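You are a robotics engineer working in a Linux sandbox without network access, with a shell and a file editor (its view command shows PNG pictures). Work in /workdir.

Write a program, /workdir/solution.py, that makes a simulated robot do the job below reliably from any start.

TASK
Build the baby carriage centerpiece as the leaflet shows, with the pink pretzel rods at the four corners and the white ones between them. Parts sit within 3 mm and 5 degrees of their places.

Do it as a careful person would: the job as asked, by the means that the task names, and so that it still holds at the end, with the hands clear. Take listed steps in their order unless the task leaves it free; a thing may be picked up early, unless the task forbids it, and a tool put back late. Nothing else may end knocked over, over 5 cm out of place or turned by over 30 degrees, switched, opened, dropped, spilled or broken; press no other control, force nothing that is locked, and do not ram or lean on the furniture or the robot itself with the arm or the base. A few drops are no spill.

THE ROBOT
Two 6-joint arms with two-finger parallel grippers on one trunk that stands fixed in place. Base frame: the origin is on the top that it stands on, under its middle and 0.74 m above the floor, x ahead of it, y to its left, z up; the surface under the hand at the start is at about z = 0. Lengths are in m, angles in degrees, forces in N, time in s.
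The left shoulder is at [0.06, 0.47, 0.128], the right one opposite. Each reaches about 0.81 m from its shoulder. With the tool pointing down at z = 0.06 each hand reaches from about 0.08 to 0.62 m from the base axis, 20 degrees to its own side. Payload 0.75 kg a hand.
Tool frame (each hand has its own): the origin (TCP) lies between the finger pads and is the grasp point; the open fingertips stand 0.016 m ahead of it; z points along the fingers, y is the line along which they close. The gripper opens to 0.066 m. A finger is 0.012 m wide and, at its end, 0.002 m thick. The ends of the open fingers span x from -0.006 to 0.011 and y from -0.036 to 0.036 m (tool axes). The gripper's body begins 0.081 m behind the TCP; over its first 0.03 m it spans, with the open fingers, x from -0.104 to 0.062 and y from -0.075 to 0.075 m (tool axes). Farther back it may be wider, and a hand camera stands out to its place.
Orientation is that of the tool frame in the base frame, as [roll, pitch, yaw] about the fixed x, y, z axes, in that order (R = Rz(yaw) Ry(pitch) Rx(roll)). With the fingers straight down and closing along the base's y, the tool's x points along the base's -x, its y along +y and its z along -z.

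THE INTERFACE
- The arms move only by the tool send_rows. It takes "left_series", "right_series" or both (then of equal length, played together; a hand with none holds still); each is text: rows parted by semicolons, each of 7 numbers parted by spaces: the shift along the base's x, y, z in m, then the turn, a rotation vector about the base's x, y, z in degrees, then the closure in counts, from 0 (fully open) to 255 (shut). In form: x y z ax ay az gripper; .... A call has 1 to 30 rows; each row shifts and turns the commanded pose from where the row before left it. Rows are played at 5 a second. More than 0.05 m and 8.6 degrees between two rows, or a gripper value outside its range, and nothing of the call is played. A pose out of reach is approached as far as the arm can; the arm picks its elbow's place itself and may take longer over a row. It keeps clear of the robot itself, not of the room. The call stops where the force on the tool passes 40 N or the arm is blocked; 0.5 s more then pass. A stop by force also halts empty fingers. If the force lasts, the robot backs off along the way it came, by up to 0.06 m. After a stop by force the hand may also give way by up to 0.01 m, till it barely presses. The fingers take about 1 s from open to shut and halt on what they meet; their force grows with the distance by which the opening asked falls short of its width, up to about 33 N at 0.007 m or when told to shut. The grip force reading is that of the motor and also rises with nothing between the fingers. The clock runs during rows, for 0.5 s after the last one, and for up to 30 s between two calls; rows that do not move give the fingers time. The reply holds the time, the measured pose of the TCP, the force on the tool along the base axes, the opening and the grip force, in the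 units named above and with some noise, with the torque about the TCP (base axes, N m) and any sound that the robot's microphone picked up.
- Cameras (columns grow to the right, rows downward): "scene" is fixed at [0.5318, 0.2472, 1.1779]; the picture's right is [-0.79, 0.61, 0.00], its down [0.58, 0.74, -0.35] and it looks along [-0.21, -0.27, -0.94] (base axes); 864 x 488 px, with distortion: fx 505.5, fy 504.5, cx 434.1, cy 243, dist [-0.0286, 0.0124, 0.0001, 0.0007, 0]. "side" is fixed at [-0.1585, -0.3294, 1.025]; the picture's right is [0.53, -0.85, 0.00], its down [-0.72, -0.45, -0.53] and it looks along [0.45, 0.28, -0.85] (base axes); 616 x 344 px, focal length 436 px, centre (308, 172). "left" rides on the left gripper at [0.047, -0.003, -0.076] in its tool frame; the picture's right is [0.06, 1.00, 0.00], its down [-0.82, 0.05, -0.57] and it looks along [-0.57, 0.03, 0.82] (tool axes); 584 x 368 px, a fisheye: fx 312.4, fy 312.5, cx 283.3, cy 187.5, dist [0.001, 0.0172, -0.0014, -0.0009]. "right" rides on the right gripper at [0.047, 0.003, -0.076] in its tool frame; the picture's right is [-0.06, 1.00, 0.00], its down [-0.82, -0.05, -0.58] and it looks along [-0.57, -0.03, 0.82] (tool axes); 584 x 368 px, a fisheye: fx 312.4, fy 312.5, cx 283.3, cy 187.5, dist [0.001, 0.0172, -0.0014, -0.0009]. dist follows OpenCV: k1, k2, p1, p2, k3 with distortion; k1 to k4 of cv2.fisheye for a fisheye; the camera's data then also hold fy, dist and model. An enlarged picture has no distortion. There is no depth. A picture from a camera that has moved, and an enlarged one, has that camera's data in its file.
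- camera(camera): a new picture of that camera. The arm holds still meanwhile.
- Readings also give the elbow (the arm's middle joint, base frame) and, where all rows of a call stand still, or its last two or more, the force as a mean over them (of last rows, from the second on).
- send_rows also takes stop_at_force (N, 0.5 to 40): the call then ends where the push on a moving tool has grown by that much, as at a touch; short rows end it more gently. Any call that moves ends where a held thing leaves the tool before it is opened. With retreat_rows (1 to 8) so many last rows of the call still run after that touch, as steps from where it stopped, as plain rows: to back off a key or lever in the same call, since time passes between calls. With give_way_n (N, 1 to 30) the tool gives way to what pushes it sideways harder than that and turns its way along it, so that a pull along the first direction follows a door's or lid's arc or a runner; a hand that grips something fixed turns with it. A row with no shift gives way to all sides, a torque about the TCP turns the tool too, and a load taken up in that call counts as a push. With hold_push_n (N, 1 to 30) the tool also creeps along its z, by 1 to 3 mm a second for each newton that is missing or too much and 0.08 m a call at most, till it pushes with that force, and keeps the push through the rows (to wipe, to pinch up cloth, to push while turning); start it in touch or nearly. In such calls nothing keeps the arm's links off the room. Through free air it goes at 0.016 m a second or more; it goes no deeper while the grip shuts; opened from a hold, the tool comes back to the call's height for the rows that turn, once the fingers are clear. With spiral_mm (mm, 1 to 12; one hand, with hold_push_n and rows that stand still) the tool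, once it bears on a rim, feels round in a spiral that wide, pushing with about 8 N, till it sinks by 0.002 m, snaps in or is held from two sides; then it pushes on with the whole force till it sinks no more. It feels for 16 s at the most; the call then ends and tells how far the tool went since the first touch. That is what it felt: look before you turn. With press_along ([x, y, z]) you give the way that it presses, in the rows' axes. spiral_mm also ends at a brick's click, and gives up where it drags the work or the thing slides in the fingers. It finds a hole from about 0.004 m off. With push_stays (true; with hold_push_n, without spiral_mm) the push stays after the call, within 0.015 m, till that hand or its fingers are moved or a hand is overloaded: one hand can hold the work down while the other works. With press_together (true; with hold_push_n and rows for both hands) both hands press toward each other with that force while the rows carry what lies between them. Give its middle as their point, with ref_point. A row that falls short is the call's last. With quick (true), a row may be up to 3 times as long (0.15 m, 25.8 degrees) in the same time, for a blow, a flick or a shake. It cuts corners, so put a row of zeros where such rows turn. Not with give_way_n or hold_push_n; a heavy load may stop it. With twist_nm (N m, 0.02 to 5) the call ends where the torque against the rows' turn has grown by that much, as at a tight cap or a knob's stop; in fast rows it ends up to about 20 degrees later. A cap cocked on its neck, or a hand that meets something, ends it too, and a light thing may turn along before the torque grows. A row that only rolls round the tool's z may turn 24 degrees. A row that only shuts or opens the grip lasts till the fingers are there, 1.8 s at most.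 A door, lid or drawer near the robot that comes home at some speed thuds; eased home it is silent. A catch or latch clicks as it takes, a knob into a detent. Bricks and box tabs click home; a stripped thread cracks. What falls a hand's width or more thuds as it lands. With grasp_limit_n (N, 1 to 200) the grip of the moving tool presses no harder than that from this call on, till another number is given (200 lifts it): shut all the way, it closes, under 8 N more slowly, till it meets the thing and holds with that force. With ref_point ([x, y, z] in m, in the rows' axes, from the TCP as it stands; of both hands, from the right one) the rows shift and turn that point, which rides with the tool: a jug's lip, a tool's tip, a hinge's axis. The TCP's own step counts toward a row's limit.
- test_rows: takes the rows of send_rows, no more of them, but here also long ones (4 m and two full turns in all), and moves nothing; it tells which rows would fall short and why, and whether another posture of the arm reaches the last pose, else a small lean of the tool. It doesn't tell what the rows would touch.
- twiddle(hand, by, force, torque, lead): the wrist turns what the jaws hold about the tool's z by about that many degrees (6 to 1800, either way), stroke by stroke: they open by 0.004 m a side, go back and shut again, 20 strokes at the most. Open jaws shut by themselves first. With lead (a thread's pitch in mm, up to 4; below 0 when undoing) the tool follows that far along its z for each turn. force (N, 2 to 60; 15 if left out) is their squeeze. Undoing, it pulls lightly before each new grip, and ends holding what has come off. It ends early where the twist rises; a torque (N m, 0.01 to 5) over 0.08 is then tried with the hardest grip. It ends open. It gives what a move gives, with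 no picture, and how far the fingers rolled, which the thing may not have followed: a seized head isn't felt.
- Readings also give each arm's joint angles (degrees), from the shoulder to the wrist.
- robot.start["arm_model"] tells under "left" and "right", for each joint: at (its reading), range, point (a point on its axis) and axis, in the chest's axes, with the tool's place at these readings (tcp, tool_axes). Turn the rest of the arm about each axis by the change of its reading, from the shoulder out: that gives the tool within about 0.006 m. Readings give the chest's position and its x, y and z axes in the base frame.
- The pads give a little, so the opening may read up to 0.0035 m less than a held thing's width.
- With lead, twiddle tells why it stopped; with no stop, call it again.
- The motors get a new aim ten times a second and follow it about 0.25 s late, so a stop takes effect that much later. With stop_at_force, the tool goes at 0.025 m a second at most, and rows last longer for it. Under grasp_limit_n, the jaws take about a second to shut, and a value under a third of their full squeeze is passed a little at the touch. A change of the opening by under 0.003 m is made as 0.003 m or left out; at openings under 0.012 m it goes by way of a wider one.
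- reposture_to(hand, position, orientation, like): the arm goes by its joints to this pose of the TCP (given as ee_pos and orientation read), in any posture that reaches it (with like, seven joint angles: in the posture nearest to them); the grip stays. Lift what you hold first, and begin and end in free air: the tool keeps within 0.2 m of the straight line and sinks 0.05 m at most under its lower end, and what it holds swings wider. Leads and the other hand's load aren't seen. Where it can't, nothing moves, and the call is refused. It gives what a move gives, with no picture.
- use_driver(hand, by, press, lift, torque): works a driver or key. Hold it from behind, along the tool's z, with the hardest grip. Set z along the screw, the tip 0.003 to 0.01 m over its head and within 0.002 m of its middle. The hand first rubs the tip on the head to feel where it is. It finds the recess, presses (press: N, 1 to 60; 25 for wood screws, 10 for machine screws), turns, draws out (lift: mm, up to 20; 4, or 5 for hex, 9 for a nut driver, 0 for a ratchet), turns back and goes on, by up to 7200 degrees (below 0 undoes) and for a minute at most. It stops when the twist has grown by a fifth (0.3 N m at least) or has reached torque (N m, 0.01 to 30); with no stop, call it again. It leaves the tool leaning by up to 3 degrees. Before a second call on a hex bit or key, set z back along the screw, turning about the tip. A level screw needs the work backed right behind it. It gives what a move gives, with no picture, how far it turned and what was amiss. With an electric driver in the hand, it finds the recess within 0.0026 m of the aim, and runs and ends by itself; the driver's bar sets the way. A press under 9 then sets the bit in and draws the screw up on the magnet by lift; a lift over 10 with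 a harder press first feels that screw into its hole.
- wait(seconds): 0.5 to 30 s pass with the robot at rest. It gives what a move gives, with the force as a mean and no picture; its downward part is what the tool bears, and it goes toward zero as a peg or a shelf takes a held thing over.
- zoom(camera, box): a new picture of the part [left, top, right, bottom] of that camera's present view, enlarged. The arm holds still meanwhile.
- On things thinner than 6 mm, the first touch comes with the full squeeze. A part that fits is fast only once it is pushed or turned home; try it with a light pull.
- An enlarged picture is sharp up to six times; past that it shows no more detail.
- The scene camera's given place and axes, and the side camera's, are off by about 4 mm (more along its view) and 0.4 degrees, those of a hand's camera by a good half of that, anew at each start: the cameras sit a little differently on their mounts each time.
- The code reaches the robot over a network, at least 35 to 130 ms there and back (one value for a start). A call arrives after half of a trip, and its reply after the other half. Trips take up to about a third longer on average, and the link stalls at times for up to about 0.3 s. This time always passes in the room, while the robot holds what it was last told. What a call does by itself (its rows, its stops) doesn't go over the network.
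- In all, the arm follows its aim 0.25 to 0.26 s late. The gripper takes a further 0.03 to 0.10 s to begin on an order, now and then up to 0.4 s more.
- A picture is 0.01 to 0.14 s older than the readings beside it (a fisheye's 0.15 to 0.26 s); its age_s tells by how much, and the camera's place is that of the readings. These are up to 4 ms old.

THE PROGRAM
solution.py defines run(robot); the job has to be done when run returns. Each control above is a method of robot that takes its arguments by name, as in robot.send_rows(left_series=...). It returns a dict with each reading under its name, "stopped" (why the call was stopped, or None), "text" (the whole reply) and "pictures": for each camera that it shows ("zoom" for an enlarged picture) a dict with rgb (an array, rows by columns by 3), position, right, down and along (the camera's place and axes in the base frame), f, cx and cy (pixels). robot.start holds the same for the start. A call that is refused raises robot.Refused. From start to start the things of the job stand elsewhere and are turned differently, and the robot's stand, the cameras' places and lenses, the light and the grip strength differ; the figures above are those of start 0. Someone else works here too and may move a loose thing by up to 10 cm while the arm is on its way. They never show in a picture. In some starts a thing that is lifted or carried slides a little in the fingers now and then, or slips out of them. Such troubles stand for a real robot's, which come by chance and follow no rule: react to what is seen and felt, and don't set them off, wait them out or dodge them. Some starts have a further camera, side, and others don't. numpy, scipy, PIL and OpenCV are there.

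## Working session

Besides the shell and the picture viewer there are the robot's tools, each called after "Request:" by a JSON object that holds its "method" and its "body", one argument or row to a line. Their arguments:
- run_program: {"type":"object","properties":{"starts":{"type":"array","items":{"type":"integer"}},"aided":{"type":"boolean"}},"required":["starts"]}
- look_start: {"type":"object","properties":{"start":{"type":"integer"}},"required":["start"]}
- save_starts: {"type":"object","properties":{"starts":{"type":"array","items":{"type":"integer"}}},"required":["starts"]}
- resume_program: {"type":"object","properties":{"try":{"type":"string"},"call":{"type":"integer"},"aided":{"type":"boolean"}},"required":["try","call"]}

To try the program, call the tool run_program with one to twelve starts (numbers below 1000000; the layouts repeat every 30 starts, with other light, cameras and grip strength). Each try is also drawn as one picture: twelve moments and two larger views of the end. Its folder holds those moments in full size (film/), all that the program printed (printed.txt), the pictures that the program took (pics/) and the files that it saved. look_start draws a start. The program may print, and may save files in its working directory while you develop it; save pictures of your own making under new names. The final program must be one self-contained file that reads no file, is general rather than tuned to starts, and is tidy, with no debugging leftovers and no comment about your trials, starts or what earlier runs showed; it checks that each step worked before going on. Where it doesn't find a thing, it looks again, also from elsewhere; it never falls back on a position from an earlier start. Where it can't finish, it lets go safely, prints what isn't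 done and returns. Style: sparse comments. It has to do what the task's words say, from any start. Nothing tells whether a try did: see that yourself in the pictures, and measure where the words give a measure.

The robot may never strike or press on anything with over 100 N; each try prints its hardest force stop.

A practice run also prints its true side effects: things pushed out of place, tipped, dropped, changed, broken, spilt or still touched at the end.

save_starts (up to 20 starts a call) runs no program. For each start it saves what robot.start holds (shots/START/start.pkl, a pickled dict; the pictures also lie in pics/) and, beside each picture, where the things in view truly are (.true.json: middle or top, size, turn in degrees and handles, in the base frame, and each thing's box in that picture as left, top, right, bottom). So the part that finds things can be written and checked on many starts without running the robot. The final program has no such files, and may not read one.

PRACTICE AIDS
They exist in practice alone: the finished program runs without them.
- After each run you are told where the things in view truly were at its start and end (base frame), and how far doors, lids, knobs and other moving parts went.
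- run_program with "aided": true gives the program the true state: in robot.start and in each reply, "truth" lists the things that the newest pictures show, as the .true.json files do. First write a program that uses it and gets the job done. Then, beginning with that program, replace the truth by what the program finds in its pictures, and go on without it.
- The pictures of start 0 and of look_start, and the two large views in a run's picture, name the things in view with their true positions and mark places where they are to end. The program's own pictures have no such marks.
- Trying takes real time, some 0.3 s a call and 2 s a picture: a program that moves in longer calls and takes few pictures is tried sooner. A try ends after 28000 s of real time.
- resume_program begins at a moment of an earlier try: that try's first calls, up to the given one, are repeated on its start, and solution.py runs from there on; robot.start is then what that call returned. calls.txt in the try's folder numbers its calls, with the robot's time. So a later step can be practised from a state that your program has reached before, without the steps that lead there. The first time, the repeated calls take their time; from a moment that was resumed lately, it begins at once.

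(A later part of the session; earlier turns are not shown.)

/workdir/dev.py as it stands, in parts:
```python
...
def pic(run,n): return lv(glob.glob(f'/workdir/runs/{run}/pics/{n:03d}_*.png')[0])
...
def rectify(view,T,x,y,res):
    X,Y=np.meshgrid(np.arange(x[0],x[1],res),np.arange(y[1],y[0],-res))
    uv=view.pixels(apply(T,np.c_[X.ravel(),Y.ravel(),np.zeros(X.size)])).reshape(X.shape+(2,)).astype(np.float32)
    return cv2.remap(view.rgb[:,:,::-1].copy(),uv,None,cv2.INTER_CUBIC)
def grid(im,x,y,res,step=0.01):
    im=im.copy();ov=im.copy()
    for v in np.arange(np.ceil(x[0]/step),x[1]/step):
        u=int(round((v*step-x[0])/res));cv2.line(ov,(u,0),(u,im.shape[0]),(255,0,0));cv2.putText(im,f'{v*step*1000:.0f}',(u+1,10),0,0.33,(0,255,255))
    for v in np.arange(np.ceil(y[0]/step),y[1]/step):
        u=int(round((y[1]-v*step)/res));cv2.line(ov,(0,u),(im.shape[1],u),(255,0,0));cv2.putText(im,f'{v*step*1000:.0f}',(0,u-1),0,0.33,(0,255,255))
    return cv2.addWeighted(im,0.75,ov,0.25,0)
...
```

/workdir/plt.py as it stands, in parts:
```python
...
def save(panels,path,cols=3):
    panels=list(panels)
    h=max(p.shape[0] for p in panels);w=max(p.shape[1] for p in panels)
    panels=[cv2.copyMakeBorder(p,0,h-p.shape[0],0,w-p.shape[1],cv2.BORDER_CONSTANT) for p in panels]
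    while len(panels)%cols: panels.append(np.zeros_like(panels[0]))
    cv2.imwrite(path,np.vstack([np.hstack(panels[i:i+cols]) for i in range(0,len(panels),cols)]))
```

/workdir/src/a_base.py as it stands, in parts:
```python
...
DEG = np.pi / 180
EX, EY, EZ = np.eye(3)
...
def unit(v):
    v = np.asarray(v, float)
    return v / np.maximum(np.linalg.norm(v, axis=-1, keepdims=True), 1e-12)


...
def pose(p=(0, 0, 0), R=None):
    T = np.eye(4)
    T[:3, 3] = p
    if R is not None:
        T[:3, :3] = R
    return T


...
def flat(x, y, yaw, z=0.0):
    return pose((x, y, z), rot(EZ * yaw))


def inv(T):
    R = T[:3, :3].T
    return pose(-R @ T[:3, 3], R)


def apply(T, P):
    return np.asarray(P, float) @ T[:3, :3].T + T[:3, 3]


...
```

View /workdir/tmp/a.png

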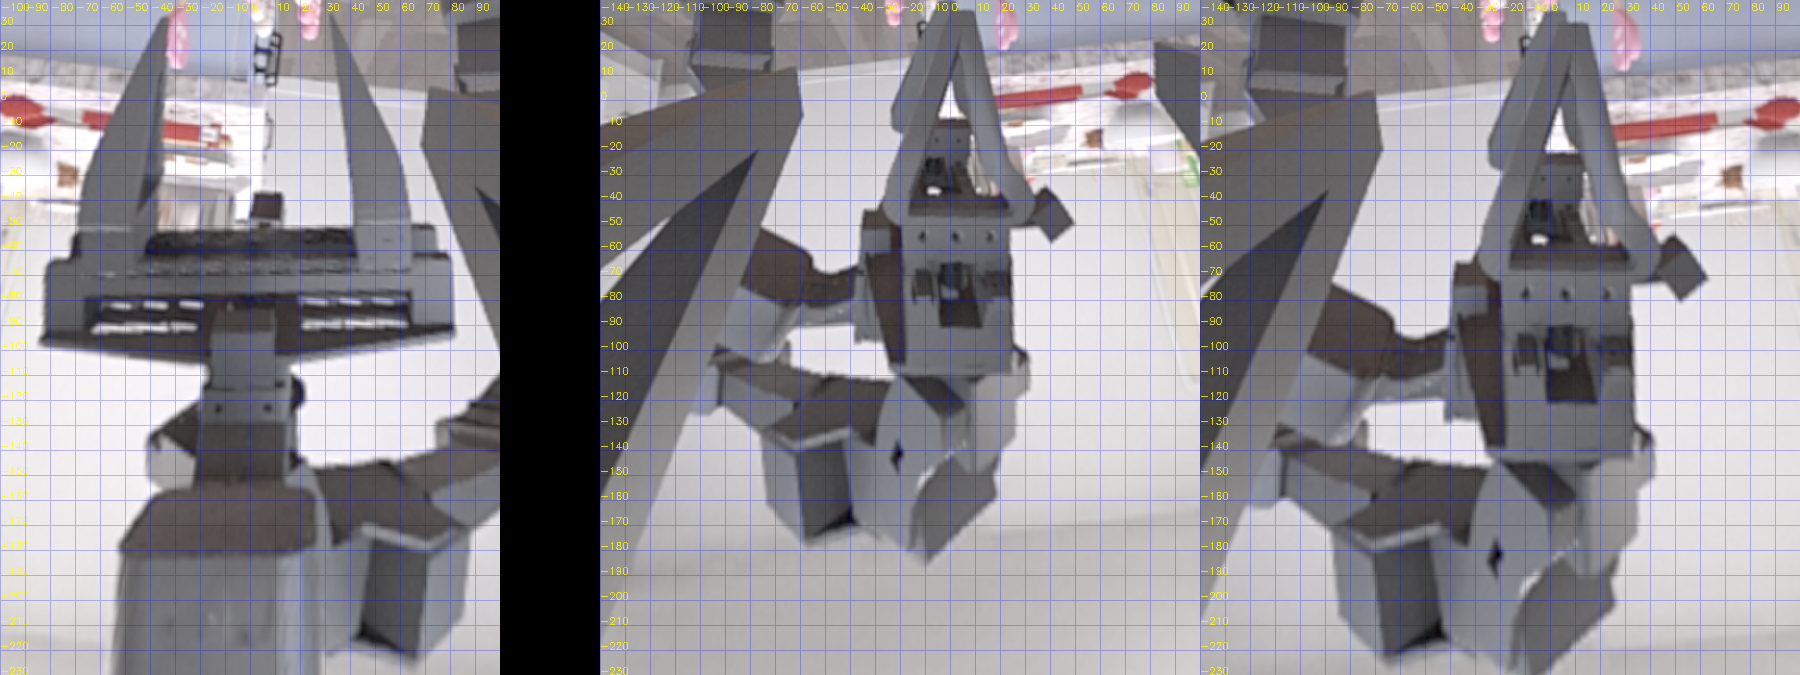

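```bash
cd /workdir
rm -f tmp/a.png; cat > tmp/g4.py <<'EOF'
from calib import *
def truth(s):
    th={}
    for f in glob.glob(f'shots/{s}/pics/*.true.json'):
        for t in json.load(open(f))['things']: th[(t['name'],tuple(t['centre']))]=t
    return list(th.values())
A=[];B=[]
for s in range(20):
    th=truth(s);W=np.array([t['centre'] for t in th if 'wheel' in t['name']]);L=np.array([t['centre'] for t in th if 'long' in t['name']]);S=np.array([t['centre'] for t in th if 'short' in t['name']])
    if len(W)==4 and len(L)==2 and len(S)==2:
        y=unit(L.mean(0)-W.mean(0));T=pose(L.mean(0),np.c_[np.cross(y,EZ),y,EZ]);P=apply(inv(T),np.r_[L,S,W])[:,:2]*1000
        A.append(P[np.lexsort((P[:,0].round(-1),(P[:,1]/20).round()))])
    sg=[t for t in th if 'sign' in t['name']][0];T=flat(*sg['centre'][:2],sg['yaw']*DEG)
    print(s,[(t['name'][0],*np.round(apply(inv(T),t['centre'])[:2]*1000).astype(int).tolist(),t['tilt']) for t in th if 'rod' in t['name']],end='; ')
print();print(np.mean(A,0).tolist(),np.std(A,0).max())
R='002_start0';res=.0004
x=(-.12,.12);y=(-.27,.07);a=grid(rectify(pic(R,9),flat(.3615+.0065,.291+.002,-65*DEG,0.023),x,y,res),x,y,res)
T=flat(.373,-.353,-98*DEG,0.03);x=(-.08,.15);y=(-.15,.06)
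b=grid(rectify(pic(R,11),pose((.007,.002,.004))@T,x,y,res),x,y,res)
x=(-.05,.05);y=(-.05,.05);res=.0002
c=grid(rectify(pic(R,12),flat(.126,-.172,-150*DEG,0.012),x,y,res),x,y,res)
plt.save([a,b,c],'tmp/a.png')
EOF
./py tmp/g4.py
```

```text
0 [('p', -31, -98, 0), ('w', -30, -54, 0), ('p', 10, -54, 0)]; 1 [('p', -29, -99, 0), ('w', -30, -55, 0), ('p', 10, -55, 0)]; 2 [('p', -28, -99, 0), ('w', -33, -52, 6), ('p', 8, -54, 4)]; 3 [('p', -30, -99, 0), ('w', -30, -55, 0), ('p', 10, -55, 0)]; 4 [('p', -30, -98, 0), ('w', -31, -54, 0), ('p', 10, -54, 0)]; 5 [('p', -31, -98, 0), ('w', -30, -54, 0), ('p', 10, -54, 0)]; 6 [('p', -30, -99, 0), ('w', -30, -55, 0), ('p', 10, -55, 0)]; 7 [('p', -31, -98, 0), ('w', -30, -54, 0), ('p', 10, -55, 0)]; 8 [('p', -30, -99, 0), ('w', -30, -55, 0), ('p', 10, -55, 0)]; 9 [('p', -30, -99, 0), ('w', -30, -55, 0), ('p', 10, -55, 0)]; 10 [('p', -29, -98, 0), ('w', -30, -54, 0), ('p', 10, -54, 0)]; 11 [('p', -30, -98, 0), ('w', -30, -54, 0), ('p', 10, -54, 0)]; 12 [('p', -31, -98, 0), ('w', -31, -54, 0), ('p', 9, -54, 0)]; 13 [('p', -30, -99, 0), ('w', -30, -54, 0), ('p', 10, -54, 0)]; 14 [('p', -30, -99, 0), ('w', -31, -55, 0), ('p', 10, -55, 0)]; 15 [('p', -29, -100, 0), ('w', -29, -55, 0), ('p', 10, -55, 0)]; 16 [('p', -30, -99, 0), ('w', -30, -55, 0), ('p', 10, -55, 0)]; 17 [('p', -30, -98, 0), ('w', -30, -55, 0), ('p', 10, -55, 0)]; 18 [('p', -30, -98, 0), ('w', -30, -55, 0), ('p', 10, -54, 0)]; 19 [('p', -30, -98, 0), ('w', -30, -54, 0), ('p', 10, -54, 0)]; 
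[[-44.98732240831964, -172.8519733735979], [45.060516334365914, -173.08669083287333], [-45.00827292629485, -128.04133942057243], [44.9350790002486, -128.00811404841974], [-49.91765152594974, -77.97015748850608], [50.0549910296043, -78.03840756100163], [-0.07672728803194209, -25.99846824265282], [0.07672728803194626, 25.998468242652837]] 0.39775815944025744
```

View /workdir/tmp/a.png

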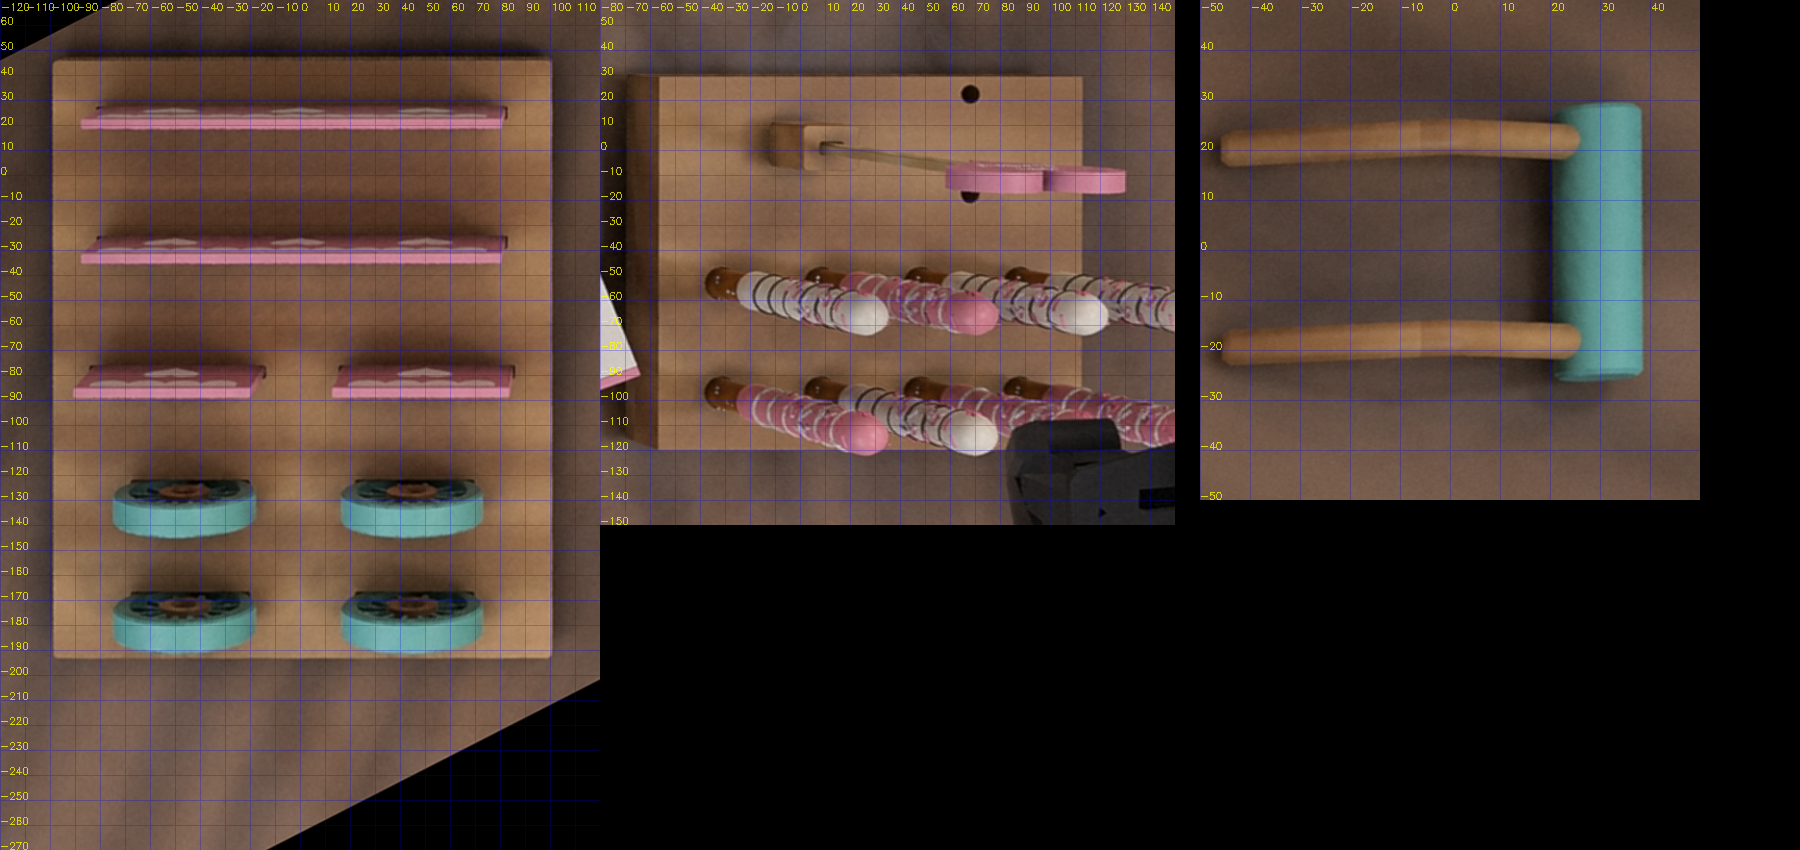

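```bash
cd /workdir && ls -la && cat src/a_base.py
```

```text
total 64
drwxr-xr-x  8 agent agent 4096 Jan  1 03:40 .
drwxr-xr-x 22 root  root  4096 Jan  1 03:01 ..
-rw-r--r--  1 agent agent 2680 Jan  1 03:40 calib.py
-rw-r--r--  1 agent agent 2512 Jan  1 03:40 dev.py
-rw-r--r--  1 agent agent  528 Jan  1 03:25 mont.py
drwxr-xr-x  2 agent agent 4096 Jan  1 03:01 pics
-rw-r--r--  1 agent agent 1507 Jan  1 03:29 plt.py
-rwxr-xr-x  1 agent agent   60 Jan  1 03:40 py
drwxr-xr-x  9 agent agent 4096 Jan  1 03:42 runs
drwxr-xr-x 22 agent agent 4096 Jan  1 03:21 shots
-rw-r--r--  1 agent agent 6438 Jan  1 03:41 solution.py
drwxr-xr-x  2 agent agent 4096 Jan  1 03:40 src
drwxr-xr-x  3 agent agent 4096 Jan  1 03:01 start0
drwxr-xr-x  2 agent agent 4096 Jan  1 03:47 tmp
"""Builds the baby carriage centerpiece: model-based vision steers two soft arms through the leaflet's ten steps."""
import cv2
import numpy as np
from scipy import ndimage
from scipy.spatial.transform import Rotation

MM = 0.001
DEG = np.pi / 180
EX, EY, EZ = np.eye(3)


class Failed(Exception):
    pass


# ---------------------------------------------------------------- poses

def unit(v):
    v = np.asarray(v, float)
    return v / np.maximum(np.linalg.norm(v, axis=-1, keepdims=True), 1e-12)


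def rot(v):
    return cv2.Rodrigues(np.asarray(v, float))[0]


def rotvec(R):
    return Rotation.from_matrix(R[:3, :3]).as_rotvec()


def pose(p=(0, 0, 0), R=None):
    T = np.eye(4)
    T[:3, 3] = p
    if R is not None:
        T[:3, :3] = R
    return T


def shift(x=0.0, y=0.0, z=0.0):
    return pose((x, y, z))


def turn(axis, angle):
    return pose(R=rot(np.asarray(axis, float) * angle))


def flat(x, y, yaw, z=0.0):
    return pose((x, y, z), rot(EZ * yaw))


def inv(T):
    R = T[:3, :3].T
    return pose(-R @ T[:3, 3], R)


def apply(T, P):
    return np.asarray(P, float) @ T[:3, :3].T + T[:3, 3]


def yaw_of(T):
    return np.arctan2(T[1, 0], T[0, 0])


def wrap(a, period=2 * np.pi):
    return (a + period / 2) % period - period / 2


def twist(v):
    return pose(v[:3], rot(v[3:]))


def untwist(T):
    return np.r_[T[:3, 3], rotvec(T)]


def gap(A, B):
    return np.linalg.norm(A[:3, 3] - B[:3, 3]), np.linalg.norm(rotvec(inv(A) @ B))


def blend(A, B, s):
    return pose(A[:3, 3] + s * (B[:3, 3] - A[:3, 3]), A[:3, :3] @ rot(s * rotvec(inv(A) @ B)))


def tool_pose(p, along, closing):
    z = unit(along)
    y = unit(np.asarray(closing, float) - z * np.dot(closing, z))
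    return pose(p, np.c_[np.cross(y, z), y, z])


# ---------------------------------------------------------------- kinematics

SHOULDER = {'left': np.array([0.06, 0.47, 0.128]), 'right': np.array([0.06, -0.47, 0.128])}
SPIN = {'left': np.array([-1, 1, 1, -1, 1, -1.0]), 'right': np.ones(6)}
ELBOW_X, UPPER, FORE, HAND = 0.0595, 0.3, 0.3, 0.1998
Q_LOW = np.array([-175, -104, 2, -175, -105, -175]) * DEG
Q_HIGH = np.array([175, 70, 178, 175, 126, 175]) * DEG


def chain(side, q):
    """Frames of the six joints and of the tool."""
    steps = (SHOULDER[side], (0, 0, 0), (ELBOW_X, 0, UPPER), (0, 0, 0.2), (0, 0, FORE - 0.2), (0, 0, 0.105))
    T, frames = np.eye(4), []
    for step, axis, angle in zip(steps, (EZ, EY, EY, EZ, EY, EZ), q):
        T = T @ pose(step, rot(axis * angle))
        frames.append(T)
    return frames + [T @ shift(z=HAND - 0.105)]


def fk(side, q):
    return chain(side, q)[-1]


def jacobian(side, q):
    frames = chain(side, q)
    axes = np.array([f[:3, k] for f, k in zip(frames, (2, 1, 1, 2, 1, 2))])
    arms = frames[-1][:3, 3] - np.array([f[:3, 3] for f in frames[:6]])
    return np.r_[np.cross(axes, arms).T, axes.T]


def ik(side, T, near=None):
    """Elbow-up joint angles for a tool pose, or None if it is out of reach."""
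    w = T[:3, 3] - HAND * T[:3, 2] - SHOULDER[side]
    upper, lean = np.hypot(ELBOW_X, UPPER), np.arctan2(ELBOW_X, UPPER)
    c = (w @ w - upper ** 2 - FORE ** 2) / (2 * upper * FORE)
    if abs(c) > 1:
        return None
    bend = np.arccos(c)
    q1 = np.arctan2(w[1], w[0])
    q2 = np.arctan2(np.hypot(w[0], w[1]), w[2]) - np.arctan2(FORE * np.sin(bend), upper + FORE * c) - lean
    q3 = bend + lean
    M = (rot(EZ * q1) @ rot(EY * (q2 + q3))).T @ T[:3, :3]
    q4, q5, q6 = np.arctan2(M[1, 2], M[0, 2]), np.arccos(np.clip(M[2, 2], -1, 1)), np.arctan2(M[2, 1], -M[2, 0])
    q = np.array([q1, q2, q3, q4, q5, q6])
    if near is None:
        return q
    both = [near + wrap(s - near) for s in (q, np.array([q1, q2, q3, q4 + np.pi, -q5, q6 + np.pi]))]
    return min(both, key=lambda s: np.abs(s - near).sum())
```

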